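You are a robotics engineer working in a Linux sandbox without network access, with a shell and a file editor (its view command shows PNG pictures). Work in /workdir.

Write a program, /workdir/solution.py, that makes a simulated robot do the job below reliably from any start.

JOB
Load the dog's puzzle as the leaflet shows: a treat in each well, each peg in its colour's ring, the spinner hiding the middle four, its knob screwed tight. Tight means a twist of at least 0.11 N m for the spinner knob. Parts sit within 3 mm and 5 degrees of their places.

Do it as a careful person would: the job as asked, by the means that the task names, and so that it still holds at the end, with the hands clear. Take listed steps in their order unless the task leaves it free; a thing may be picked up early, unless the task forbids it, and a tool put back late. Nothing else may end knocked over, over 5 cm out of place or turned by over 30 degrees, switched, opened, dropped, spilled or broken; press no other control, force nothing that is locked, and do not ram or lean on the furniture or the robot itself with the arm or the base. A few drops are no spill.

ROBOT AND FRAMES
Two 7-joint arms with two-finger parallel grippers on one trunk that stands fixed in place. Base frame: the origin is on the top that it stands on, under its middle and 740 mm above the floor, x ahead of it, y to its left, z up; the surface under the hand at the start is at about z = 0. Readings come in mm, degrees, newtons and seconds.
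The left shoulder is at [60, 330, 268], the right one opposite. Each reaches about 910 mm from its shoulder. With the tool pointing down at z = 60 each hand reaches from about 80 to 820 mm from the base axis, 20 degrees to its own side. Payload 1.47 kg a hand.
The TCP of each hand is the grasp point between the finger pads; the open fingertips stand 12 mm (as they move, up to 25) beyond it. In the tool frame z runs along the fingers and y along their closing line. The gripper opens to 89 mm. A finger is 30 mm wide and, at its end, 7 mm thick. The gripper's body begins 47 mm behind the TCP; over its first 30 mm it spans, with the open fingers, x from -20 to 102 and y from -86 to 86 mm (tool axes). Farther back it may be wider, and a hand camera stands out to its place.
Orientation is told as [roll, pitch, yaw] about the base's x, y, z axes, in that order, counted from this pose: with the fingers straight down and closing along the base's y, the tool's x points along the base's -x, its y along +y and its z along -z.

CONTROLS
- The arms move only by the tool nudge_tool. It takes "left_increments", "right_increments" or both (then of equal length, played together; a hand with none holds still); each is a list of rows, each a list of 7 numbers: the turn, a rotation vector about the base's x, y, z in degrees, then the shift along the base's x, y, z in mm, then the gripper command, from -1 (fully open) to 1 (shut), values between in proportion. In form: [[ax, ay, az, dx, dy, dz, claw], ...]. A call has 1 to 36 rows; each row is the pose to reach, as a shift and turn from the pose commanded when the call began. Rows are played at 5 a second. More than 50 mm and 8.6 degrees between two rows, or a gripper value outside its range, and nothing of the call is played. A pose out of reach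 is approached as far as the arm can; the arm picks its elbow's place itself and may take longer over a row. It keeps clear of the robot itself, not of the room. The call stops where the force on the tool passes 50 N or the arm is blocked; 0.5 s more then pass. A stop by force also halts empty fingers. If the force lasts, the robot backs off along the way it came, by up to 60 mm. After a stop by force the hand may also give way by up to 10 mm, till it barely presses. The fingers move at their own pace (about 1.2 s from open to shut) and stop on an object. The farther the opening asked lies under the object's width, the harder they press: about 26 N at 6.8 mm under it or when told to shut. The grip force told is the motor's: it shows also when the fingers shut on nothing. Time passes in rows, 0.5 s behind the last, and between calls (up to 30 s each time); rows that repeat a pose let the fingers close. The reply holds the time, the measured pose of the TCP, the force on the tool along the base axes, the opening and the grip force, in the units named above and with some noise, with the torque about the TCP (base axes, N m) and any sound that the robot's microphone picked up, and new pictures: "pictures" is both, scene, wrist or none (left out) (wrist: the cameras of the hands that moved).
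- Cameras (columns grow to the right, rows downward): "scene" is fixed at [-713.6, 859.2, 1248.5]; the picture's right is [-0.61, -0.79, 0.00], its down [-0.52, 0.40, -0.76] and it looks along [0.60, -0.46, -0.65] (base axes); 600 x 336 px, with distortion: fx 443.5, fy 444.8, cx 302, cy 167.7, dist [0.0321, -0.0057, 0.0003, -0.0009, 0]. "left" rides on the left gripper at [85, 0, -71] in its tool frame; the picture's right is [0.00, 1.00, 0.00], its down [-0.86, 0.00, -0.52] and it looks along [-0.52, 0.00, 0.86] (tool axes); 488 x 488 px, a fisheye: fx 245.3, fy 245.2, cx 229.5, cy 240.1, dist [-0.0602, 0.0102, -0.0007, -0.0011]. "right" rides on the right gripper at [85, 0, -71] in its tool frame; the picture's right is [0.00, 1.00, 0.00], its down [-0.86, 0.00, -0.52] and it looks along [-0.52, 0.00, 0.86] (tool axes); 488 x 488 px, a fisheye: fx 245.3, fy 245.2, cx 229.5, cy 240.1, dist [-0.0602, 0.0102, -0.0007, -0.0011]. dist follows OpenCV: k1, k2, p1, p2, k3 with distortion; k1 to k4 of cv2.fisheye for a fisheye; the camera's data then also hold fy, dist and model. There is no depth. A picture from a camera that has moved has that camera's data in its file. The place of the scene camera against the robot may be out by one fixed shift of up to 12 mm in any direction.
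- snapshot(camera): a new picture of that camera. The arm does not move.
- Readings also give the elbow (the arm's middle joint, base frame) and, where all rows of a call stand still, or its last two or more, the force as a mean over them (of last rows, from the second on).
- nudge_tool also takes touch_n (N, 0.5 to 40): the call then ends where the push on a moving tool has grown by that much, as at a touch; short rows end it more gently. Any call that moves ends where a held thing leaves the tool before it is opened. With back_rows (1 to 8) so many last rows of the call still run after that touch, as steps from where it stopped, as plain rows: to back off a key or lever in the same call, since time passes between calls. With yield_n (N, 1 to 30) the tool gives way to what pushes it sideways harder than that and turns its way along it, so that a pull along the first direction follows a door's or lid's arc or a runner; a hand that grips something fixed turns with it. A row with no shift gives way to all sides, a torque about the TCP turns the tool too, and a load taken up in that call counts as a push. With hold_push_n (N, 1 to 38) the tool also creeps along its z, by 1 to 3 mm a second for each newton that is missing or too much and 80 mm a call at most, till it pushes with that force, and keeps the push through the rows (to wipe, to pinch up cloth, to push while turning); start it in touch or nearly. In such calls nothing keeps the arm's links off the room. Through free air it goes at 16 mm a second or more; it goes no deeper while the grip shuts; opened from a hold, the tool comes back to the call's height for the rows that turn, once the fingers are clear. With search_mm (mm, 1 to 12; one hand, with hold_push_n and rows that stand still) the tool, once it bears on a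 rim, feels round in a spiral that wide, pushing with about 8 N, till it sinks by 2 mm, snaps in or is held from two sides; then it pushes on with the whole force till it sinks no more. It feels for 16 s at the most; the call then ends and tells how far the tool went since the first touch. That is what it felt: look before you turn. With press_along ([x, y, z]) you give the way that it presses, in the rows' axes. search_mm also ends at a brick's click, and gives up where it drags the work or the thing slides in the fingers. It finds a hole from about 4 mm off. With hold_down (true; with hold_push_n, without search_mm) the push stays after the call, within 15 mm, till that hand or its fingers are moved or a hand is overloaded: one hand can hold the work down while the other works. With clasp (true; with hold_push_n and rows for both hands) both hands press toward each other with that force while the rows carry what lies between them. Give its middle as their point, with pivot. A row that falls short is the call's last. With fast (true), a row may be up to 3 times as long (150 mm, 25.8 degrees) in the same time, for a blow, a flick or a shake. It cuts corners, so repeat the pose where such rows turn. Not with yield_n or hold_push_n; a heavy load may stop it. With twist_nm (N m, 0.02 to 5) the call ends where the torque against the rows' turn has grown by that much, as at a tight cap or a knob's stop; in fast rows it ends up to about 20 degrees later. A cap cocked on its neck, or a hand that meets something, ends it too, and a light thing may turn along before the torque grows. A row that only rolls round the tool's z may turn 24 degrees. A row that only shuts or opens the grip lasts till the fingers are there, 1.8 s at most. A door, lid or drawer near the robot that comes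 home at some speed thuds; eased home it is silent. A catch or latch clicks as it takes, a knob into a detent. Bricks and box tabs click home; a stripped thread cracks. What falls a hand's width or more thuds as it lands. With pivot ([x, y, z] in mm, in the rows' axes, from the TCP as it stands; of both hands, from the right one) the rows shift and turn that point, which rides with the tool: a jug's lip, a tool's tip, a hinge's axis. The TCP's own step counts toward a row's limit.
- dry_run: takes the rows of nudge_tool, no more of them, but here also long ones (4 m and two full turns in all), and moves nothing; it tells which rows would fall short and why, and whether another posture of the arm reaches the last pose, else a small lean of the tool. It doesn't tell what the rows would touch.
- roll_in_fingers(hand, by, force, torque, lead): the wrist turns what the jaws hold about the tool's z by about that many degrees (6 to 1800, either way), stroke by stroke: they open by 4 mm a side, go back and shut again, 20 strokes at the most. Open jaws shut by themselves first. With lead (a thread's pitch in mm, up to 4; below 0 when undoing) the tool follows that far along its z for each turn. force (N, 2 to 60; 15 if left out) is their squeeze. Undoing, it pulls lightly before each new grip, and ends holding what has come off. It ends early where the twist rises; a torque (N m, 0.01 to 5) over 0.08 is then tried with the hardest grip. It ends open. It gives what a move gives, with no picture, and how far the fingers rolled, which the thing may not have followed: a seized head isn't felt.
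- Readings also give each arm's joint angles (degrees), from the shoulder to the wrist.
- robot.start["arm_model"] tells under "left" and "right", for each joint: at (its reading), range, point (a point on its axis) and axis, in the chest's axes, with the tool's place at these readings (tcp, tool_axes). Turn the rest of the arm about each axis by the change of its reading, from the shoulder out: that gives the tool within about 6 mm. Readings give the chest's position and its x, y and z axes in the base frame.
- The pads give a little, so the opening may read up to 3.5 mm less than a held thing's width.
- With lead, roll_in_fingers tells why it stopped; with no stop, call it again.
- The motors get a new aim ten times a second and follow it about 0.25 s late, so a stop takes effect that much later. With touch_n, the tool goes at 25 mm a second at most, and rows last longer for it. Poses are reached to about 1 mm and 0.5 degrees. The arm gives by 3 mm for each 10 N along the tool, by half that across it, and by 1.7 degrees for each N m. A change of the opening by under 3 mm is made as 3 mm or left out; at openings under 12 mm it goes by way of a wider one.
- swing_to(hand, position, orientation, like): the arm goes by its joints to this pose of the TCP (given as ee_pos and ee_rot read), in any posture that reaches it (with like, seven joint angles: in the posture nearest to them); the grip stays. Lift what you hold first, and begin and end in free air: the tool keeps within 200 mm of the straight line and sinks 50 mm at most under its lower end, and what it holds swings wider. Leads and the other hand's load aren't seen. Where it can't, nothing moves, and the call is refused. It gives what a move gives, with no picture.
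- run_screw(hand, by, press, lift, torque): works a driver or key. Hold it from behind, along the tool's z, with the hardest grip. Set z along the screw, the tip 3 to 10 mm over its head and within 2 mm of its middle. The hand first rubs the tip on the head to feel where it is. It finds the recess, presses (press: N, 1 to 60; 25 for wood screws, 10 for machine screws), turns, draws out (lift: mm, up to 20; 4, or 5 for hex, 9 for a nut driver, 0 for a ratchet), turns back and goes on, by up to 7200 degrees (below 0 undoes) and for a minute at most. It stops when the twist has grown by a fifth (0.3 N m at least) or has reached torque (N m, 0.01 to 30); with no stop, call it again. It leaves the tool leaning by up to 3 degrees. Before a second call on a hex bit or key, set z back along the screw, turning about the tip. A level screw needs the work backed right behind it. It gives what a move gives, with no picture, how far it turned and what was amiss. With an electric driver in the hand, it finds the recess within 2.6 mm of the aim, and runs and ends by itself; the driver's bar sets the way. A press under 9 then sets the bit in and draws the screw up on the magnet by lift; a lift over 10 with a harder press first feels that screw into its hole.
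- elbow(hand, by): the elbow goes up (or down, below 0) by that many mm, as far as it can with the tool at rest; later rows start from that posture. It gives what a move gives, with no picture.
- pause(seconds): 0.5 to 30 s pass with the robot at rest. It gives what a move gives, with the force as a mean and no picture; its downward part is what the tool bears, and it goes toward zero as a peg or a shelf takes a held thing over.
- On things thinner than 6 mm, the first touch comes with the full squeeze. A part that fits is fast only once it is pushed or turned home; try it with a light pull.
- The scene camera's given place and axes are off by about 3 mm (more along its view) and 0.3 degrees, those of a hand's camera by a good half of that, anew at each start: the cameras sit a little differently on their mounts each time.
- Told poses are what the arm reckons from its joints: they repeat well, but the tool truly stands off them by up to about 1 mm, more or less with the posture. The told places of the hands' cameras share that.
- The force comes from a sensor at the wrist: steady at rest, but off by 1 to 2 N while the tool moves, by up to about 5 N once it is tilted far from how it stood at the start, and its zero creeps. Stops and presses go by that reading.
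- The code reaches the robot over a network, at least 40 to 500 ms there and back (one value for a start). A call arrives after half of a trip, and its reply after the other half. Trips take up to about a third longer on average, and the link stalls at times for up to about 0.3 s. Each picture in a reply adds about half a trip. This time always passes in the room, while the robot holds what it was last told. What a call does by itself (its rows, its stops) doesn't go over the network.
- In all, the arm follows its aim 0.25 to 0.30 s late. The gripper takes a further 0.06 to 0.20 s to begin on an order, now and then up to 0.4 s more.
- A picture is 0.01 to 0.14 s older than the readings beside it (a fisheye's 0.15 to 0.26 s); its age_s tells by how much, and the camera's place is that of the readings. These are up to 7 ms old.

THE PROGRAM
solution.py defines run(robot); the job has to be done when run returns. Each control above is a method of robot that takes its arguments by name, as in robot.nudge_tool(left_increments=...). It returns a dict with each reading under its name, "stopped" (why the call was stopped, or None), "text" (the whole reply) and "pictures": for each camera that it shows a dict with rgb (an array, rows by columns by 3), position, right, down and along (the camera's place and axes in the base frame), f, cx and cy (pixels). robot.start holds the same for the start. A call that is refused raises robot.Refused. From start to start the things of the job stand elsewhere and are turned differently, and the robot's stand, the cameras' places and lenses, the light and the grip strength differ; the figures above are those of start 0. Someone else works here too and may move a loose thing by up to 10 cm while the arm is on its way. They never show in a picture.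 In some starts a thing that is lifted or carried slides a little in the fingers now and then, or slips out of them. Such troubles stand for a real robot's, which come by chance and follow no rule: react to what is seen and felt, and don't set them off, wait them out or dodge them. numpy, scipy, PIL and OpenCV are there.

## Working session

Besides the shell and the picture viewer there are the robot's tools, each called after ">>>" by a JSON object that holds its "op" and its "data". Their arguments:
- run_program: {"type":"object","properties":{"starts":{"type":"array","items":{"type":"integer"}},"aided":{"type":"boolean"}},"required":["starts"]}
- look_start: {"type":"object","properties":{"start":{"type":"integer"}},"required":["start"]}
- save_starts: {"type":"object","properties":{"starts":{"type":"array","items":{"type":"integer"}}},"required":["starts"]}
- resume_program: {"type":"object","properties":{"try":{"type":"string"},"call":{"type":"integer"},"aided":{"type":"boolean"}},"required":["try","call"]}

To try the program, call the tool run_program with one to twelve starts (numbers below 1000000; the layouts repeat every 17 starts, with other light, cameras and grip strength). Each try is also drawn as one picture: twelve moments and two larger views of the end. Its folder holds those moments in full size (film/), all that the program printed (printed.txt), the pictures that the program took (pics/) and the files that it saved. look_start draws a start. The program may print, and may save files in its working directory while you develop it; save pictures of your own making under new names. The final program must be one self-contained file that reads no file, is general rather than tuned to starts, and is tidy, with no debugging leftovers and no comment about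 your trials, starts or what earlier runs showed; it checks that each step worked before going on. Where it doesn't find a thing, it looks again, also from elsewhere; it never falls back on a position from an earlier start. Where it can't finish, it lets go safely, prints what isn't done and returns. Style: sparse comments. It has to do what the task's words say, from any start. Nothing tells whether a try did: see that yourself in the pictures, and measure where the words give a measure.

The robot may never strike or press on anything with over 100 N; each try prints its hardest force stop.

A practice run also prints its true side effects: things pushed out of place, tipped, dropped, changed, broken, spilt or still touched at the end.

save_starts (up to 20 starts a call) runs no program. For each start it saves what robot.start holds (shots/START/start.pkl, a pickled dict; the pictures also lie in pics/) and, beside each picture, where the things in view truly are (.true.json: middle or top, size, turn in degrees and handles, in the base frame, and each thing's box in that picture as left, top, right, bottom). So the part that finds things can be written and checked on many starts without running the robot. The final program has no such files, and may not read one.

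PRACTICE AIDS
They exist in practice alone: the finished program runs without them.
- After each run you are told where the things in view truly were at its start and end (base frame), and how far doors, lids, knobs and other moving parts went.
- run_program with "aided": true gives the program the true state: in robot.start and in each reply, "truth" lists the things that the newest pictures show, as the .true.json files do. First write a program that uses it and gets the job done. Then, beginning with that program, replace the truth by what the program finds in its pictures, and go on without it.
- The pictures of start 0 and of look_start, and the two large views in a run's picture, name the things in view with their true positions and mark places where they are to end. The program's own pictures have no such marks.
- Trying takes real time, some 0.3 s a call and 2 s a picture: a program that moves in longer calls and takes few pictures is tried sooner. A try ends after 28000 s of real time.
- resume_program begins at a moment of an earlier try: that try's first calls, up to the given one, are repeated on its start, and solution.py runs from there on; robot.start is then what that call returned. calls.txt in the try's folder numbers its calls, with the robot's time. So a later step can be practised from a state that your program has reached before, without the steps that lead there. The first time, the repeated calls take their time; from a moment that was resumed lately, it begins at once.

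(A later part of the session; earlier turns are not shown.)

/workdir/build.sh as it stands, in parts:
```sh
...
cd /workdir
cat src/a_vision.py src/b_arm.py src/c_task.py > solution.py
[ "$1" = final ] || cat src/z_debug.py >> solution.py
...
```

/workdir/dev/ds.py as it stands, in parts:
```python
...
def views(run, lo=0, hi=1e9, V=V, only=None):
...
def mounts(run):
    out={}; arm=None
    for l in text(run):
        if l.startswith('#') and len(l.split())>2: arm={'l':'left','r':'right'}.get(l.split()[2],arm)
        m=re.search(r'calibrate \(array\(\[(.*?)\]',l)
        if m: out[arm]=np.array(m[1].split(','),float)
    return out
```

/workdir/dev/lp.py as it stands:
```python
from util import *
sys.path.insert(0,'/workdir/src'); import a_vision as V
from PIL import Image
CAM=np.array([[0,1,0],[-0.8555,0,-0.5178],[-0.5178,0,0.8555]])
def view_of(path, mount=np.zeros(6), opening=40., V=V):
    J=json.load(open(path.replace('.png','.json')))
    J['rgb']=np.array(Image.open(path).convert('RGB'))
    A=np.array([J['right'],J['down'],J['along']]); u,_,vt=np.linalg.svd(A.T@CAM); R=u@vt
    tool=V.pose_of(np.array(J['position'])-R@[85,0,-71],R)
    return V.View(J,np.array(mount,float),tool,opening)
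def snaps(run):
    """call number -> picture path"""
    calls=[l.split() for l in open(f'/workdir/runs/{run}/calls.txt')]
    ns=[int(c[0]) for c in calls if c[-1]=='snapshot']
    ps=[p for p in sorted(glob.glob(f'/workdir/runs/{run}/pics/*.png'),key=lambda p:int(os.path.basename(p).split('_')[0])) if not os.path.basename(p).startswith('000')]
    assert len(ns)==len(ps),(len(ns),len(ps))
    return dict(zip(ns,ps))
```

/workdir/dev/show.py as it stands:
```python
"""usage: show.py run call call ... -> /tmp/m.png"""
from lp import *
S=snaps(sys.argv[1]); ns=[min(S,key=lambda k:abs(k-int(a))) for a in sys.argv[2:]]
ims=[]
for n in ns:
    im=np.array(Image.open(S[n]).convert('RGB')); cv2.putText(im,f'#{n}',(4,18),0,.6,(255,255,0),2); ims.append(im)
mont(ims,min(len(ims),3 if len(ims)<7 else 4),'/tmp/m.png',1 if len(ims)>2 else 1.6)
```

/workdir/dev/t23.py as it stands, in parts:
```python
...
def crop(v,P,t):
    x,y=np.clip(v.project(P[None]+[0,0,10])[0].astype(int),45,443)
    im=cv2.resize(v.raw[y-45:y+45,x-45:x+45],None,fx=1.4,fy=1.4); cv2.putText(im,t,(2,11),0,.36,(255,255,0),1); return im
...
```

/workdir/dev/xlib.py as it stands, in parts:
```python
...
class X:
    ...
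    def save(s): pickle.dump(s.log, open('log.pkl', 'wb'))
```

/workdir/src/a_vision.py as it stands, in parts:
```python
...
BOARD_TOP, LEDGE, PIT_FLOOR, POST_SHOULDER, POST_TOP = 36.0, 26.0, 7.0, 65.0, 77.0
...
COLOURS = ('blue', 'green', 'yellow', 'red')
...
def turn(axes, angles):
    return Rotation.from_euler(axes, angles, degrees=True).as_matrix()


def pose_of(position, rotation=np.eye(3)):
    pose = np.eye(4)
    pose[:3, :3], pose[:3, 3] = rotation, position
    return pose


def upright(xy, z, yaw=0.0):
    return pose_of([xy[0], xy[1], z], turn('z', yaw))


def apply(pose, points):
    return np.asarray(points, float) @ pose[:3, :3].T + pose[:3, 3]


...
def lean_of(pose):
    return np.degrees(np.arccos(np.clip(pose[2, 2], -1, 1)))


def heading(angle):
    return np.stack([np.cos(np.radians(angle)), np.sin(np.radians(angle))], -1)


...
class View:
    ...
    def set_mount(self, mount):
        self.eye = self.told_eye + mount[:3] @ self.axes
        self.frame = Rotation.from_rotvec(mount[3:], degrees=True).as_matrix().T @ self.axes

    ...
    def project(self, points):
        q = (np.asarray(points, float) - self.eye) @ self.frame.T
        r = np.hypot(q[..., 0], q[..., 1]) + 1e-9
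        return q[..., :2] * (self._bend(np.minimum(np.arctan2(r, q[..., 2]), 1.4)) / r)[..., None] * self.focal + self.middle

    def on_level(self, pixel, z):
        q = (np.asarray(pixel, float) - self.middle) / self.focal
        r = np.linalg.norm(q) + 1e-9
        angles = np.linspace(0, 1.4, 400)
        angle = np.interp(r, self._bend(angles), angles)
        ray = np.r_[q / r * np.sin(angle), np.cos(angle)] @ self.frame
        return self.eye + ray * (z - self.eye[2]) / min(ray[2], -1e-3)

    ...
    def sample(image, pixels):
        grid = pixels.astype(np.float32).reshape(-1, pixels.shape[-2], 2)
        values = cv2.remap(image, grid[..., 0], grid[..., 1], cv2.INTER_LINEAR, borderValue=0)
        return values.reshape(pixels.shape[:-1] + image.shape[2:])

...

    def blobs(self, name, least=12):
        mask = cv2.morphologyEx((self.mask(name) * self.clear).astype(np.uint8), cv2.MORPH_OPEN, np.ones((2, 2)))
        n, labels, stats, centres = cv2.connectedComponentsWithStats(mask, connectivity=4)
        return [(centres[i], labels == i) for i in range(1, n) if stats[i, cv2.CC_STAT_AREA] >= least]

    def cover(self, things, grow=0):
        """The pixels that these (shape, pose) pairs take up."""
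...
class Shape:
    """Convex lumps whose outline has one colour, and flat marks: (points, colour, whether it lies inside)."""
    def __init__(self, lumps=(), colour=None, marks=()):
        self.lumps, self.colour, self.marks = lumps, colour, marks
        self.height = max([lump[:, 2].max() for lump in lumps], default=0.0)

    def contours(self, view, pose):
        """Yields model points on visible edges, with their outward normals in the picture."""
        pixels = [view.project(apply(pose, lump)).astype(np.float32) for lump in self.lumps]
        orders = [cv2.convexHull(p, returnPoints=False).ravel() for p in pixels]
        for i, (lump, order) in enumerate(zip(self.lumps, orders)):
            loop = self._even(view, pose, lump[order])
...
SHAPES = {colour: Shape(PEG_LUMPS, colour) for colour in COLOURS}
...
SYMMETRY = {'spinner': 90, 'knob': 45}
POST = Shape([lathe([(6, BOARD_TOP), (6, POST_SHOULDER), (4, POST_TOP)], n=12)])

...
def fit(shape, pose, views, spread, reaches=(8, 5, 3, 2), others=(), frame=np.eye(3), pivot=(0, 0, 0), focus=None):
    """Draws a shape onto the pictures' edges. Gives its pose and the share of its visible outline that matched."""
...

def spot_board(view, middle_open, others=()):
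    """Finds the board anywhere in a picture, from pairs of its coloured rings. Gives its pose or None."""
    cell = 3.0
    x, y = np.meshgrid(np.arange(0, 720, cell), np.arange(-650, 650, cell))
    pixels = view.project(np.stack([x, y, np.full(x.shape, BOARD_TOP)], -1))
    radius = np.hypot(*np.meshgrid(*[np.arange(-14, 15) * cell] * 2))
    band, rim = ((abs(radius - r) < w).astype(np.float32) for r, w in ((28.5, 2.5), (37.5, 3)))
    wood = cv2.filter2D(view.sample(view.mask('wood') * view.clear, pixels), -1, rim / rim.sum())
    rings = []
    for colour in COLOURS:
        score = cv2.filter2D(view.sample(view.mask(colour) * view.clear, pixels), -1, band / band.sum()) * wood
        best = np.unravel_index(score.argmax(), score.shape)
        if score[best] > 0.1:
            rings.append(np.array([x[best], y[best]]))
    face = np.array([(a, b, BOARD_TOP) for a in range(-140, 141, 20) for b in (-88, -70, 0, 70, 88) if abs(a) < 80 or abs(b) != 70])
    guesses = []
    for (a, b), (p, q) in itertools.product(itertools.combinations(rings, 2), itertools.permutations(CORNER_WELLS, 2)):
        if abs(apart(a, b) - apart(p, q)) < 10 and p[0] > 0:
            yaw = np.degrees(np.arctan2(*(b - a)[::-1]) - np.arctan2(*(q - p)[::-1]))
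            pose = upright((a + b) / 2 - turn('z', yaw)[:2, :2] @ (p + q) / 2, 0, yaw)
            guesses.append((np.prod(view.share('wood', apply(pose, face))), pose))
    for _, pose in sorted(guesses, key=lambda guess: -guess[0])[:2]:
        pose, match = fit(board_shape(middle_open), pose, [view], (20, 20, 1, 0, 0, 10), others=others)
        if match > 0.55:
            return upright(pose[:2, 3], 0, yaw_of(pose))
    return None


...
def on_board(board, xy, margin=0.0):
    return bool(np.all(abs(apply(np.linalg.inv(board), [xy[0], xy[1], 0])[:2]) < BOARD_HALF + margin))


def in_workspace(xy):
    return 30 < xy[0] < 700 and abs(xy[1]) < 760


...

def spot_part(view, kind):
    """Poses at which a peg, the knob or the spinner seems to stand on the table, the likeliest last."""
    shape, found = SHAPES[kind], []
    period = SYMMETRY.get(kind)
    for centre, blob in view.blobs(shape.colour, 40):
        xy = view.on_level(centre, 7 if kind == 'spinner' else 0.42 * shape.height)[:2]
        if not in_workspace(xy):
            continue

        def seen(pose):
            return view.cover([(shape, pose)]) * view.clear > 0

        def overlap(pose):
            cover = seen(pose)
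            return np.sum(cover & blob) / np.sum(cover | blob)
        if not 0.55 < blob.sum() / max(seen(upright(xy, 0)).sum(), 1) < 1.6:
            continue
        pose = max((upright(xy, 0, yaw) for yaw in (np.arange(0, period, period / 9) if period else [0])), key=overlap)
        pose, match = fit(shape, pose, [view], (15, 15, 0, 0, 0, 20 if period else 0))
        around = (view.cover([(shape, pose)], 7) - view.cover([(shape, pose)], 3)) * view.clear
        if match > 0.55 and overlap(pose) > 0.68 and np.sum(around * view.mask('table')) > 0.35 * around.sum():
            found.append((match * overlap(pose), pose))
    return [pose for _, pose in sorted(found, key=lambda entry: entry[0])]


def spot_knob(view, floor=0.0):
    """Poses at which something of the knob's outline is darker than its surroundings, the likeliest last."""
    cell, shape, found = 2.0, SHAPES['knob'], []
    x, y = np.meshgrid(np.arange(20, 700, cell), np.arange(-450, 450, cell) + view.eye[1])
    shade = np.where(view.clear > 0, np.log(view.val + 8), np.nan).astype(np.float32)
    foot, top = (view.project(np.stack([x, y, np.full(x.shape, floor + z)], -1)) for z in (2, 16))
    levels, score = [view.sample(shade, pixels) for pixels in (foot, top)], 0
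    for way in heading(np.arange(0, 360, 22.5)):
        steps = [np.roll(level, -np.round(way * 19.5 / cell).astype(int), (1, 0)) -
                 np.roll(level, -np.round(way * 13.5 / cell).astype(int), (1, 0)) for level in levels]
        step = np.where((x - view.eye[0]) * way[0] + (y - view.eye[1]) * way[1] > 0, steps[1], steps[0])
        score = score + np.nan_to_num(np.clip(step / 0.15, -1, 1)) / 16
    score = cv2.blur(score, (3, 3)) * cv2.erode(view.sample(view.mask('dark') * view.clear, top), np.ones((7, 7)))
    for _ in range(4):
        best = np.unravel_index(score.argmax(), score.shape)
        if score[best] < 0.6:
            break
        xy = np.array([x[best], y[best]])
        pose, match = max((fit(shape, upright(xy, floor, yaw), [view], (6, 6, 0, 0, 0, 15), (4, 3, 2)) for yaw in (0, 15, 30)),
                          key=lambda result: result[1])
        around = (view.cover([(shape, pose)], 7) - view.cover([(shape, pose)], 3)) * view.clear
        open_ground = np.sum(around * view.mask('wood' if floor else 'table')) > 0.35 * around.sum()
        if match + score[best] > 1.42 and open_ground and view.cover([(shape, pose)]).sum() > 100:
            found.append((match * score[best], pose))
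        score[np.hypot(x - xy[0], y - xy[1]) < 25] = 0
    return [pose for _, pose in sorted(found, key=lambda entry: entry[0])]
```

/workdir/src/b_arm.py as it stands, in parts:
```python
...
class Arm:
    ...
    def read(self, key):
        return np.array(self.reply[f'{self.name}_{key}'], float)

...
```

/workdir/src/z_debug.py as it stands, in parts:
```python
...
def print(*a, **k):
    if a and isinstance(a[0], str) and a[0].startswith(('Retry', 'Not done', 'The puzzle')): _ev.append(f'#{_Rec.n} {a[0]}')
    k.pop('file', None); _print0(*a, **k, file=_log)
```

```bash
cd /workdir/dev; python3 show.py 012_start11 126 157 188 236 >/dev/null; cp /tmp/m.png /tmp/a.png; python3 show.py 012_start16 131 193 233 266; python3 -c "
from PIL import Image
a=Image.open('/tmp/a.png');b=Image.open('/tmp/m.png')
im=Image.new('RGB',(488*4,976))
for r,s in enumerate((a,b)):
    for k in range(4): im.paste(s.crop((488*(k%3),488*(k//3),488*(k%3+1),488*(k//3)+400)),(488*k,400*r))
im.crop((0,0,1952,800)).save('/tmp/m2.png')"
```

```text
(no output)
```

View /tmp/m2.png

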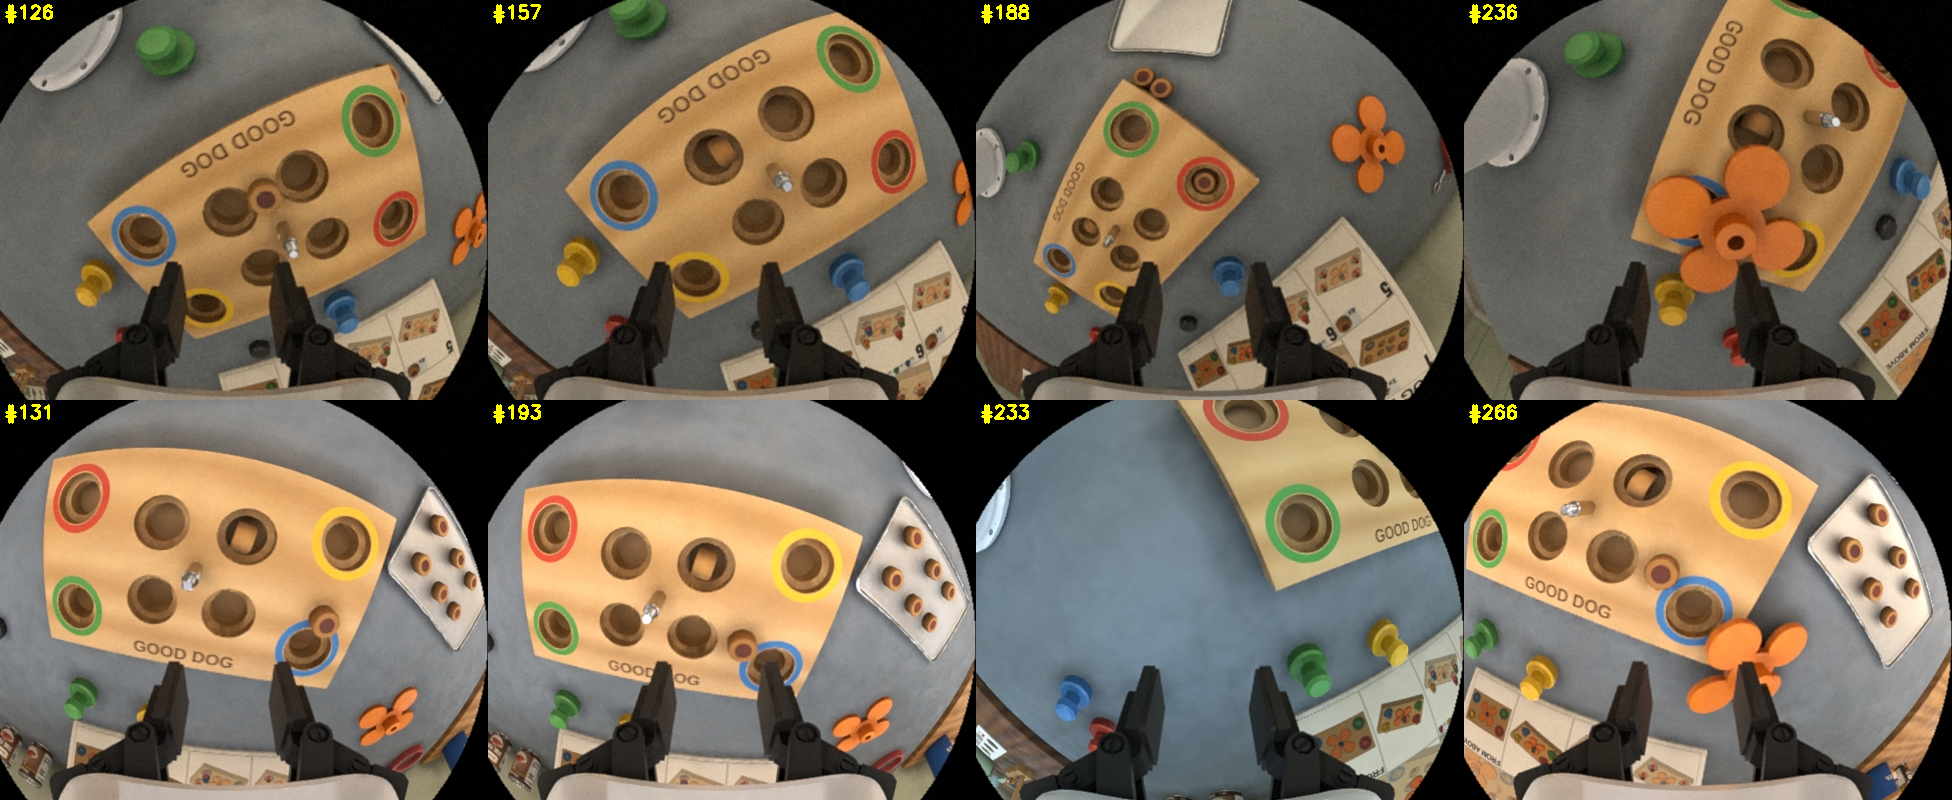

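```bash
cd /workdir; python3 - <<'E'
p='src/a_vision.py'; s=open(p).read()
def rep(a,b):
    global s
    assert s.count(a)==1,(a,s.count(a)); s=s.replace(a,b)
rep("""        self.height = max([lump[:, 2].max() for lump in lumps], default=0.0)
""","""        self.height = max([lump[:, 2].max() for lump in lumps], default=0.0)

    def levels(self, pose):
        \"\"\"The heights of its lowest and its highest point.\"\"\"
        heights = apply(pose, np.vstack(self.lumps))[:, 2]
        return heights.min(), heights.max()
""")
rep("""    def blobs(self, name, least=12):
        mask = cv2.morphologyEx((self.mask(name) * self.clear).astype(np.uint8), cv2.MORPH_OPEN, np.ones((2, 2)))
""","""    def blobs(self, name, least=12, thinnest=2):
        mask = cv2.morphologyEx((self.mask(name) * self.clear).astype(np.uint8), cv2.MORPH_OPEN, np.ones((thinnest, thinnest)))
""")
s=s[:s.index("def spot_knob")]+'''def spot_rounds(view, kind, floor):
    """(score, xy) of the places where something like a treat or the knob stands out all round from its ground."""
    cell, found = 2.0, []
    x, y = np.meshgrid(np.arange(20, 700, cell), np.arange(-450, 450, cell) + view.eye[1])
    shade = np.where(view.clear[..., None] > 0, np.log(view.rgb + 8), np.nan).astype(np.float32)
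    foot, top = (view.project(np.stack([x, y, np.full(x.shape, floor + z)], -1)) for z in (2, 16))
    levels, score = [view.sample(shade, pixels) for pixels in (foot, top)], 0
    for way in heading(np.arange(0, 360, 22.5)):
        def at(level, radius):
            return np.roll(level, -np.round(way * radius / cell).astype(int), (1, 0))
        if kind == 'knob':
            steps = [(at(level, 19.5) - at(level, 13.5)).mean(-1) / 0.15 for level in levels]
        else:
            steps = [np.linalg.norm(at(level, 17) - at(level, 7), axis=-1) / 0.2 - 1 for level in levels]
        beyond = (x - view.eye[0]) * way[0] + (y - view.eye[1]) * way[1] > 0
        score = score + np.nan_to_num(np.clip(np.where(beyond, steps[1], steps[0]), -1, 1)) / 16
    score = cv2.blur(score, (3, 3)) * cv2.erode(view.sample(view.mask(SHAPES[kind].colour) * view.clear, top), np.ones((5, 5)))
    while score.max() > 0.6 and len(found) < 25:
        best = np.unravel_index(score.argmax(), score.shape)
        found.append((score[best], np.array([x[best], y[best]])))
        score[np.hypot(x - x[best], y - y[best]) < 22] = 0
    return found


def spot_knob(view):
    """Poses at which the knob seems to stand on the table, the likeliest last."""
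    shape, found = SHAPES['knob'], []
    for score, xy in spot_rounds(view, 'knob', 0)[:4]:
        pose, match = best_of(fit(shape, upright(xy, 0, yaw), [view], (6, 6, 0, 0, 0, 15), (4, 3, 2)) for yaw in (0, 15, 30))
        if match + score > 1.42 and view.cover([(shape, pose)]).sum() > 100 and on_table(view, shape, pose):
            found.append((match * score, pose))
    return [pose for _, pose in sorted(found, key=lambda entry: entry[0])]


def stray_points(kind, views, board):
    """Points near which the middle of a fallen part may be."""
    points = []
    for view in views:
        if kind in ('treat', 'knob'):
            points += [np.r_[xy, floor + 10] for floor in (0, BOARD_TOP) for _, xy in spot_rounds(view, kind, floor)
                       if on_board(board, xy) == (floor > 0)]
            continue
        for centre, _ in view.blobs(SHAPES[kind].colour, 150, 9):
            ray = np.array([view.on_level(centre, z) for z in range(5, 100, 3)])
            depth = sum(other.sample(cv2.blur(other.mask(SHAPES[kind].colour), (31, 31)), other.project(ray))
                        for other in views if other is not view)
            if np.max(depth) > 0.4:
                points.append(ray[np.argmax(depth)])
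    groups = [[q for q in points if np.linalg.norm(q - p) < 14] for p in points if in_workspace(p)]
    distinct = []
    for point in (np.mean(group, 0) for group in sorted(groups, key=len, reverse=True) if len(group) > 1):
        if all(np.linalg.norm(point - other) > 14 for other in distinct):
            distinct.append(point)
    return distinct


def fit_stray(kind, point, views, others):
    """The pose of a part with its middle near this point, in any attitude, and how well it matches."""
    shape = SHAPES[kind]
    middle, leans = STRAY_GUESSES[kind]
    pivot, spin = np.array([0, 0, middle]), SYMMETRY.get(kind, 0)
    rotations = [turn('zyz', [twist, lean, azimuth]) for lean in leans for azimuth in range(0, 360 if lean % 180 else 1, 45)
                 for twist in range(0, spin or 1, 30)]
    spread = (10, 10, 10, 25, 25, 25)
    rough = [fit(shape, pose_of(point - r @ pivot, r), views, spread, (9, 5, 3), others, pivot=pivot) for r in rotations]
    return best_of(fit(shape, pose, views, spread, (5, 3, 2), others, pivot=pivot)
                   for pose, _ in sorted(rough, key=lambda result: -result[1])[:4])
'''
rep("""        around = (view.cover([(shape, pose)], 7) - view.cover([(shape, pose)], 3)) * view.clear
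        if match > 0.55 and overlap(pose) > 0.68 and np.sum(around * view.mask('table')) > 0.35 * around.sum():
""","""        if match > 0.55 and overlap(pose) > 0.68 and on_table(view, shape, pose):
""")
rep("def spot_part(view, kind):\n    \"\"\"Poses at which a peg, the knob or the spinner","""def on_table(view, shape, pose):
    around = (view.cover([(shape, pose)], 7) - view.cover([(shape, pose)], 3)) * view.clear
    return np.sum(around * view.mask('table')) > 0.35 * around.sum()


def spot_part(view, kind):
    \"\"\"Poses at which a peg or the spinner""")
rep("def spot_board(","""def best_of(fits):
    return max(fits, key=lambda result: result[1])


def spot_board(""")
rep("POST = Shape(","""# The height of each part's middle, and the leans from which the search for a fallen one starts.
STRAY_GUESSES = {'treat': (8, (0, 45, 90, 180)), 'knob': (9, (0, 45, 90)), 'spinner': (7, (0, 25, 50)),
                 **{colour: (21, (0, 35, 70, 105, 140)) for colour in COLOURS}}
POST = Shape(""")
open(p,'w').write(s)
E
cd dev; cat > t27.py <<'E'
from ds import *
import time
run,kind=sys.argv[1:3]; ns=list(map(int,sys.argv[3:]))
S=snaps(run); ns=[min(S,key=lambda k:abs(k-a)) for a in ns]
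vs=list(views(run,only=ns)); M=mounts(run)
for v in vs: v.set_mount(M.get(v.cam,np.zeros(6)))
b=None
for v in list(views(run,0,30))[::-1]:
    b=V.spot_board(v,True)
    if b is not None: break
t=time.time(); pts=V.stray_points(kind,vs,b); print('points',time.time()-t)
ims=[]
for P in pts[:14]:
    t=time.time(); pose,m=V.fit_stray(kind,P,vs,[(V.POST,b)])
    print(P.round(),V.apply(pose,[0,0,V.STRAY_GUESSES[kind][0]]).round(1),f'lean {V.lean_of(pose):.0f} low {V.SHAPES[kind].levels(pose)[0]:.1f} m {m:.2f} {time.time()-t:.1f}s')
E
python3 t27.py 011_start16 red 24 144 421 424; python3 t27.py 012_start16 spinner 266 268;  python3 t27.py 012_start11 spinner 236 238; python3 t27.py 012_start16 treat 193 195 133
```

```text
points 0.01182413101196289
[ 498. -405.   19.] [ 498.  -404.2   21.1] lean 104 low 0.4 m 0.95 1.0s
points 0.005525112152099609
[408. 217.   5.] [397.6 219.5  29.8] lean 20 low 1.3 m 0.96 1.6s
points 0.005961179733276367
[ 329. -375.    5.] [ 323.1 -368.5   43.2] lean 0 low 35.6 m 0.85 1.7s
points 0.7408008575439453
[307. -64.  46.] [305.1 -65.8  41.1] lean 125 low 27.3 m 0.70 0.3s
[243. 276.  10.] [242.1 273.4  17.2] lean 102 low 3.3 m 0.94 0.3s
[186. 297.  10.] [187.7 299.7  11.1] lean 2 low 2.7 m 0.92 0.3s
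[267. 329.  10.] [266.6 324.8  17.1] lean 86 low 3.6 m 0.93 0.3s
[215. 351.  10.] [214.6 347.3  16.5] lean 82 low 2.8 m 0.95 0.3s
[287. 383.  10.] [287.3 383.3  12. ] lean 1 low 3.9 m 0.90 0.3s
[234. 406.  10.] [234.  408.9  11.1] lean 3 low 2.6 m 0.98 0.3s
[ 355. -131.   10.] [ 340.9 -117.8   30.7] lean 53 low 16.7 m 0.70 0.3s
[246.  75.  46.] [248.6  77.8  29.8] lean 87 low 16.5 m 0.63 0.3s
[242. 153.  46.] [236.3 143.   62.8] lean 68 low 48.5 m 0.31 0.3s
[213. -49.  46.] [208.2 -54.3  31.6] lean 108 low 17.5 m 0.48 0.3s
[299.  11.  46.] [294.2  12.8  44.9] lean 110 low 30.8 m 0.61 0.3s
[307.  70.  46.] [300.1  72.   49.4] lean 104 low 35.4 m 0.49 0.3s
[238.  20.  46.] [234.4  28.6  66.7] lean 97 low 53.1 m 0.35 0.3s
```

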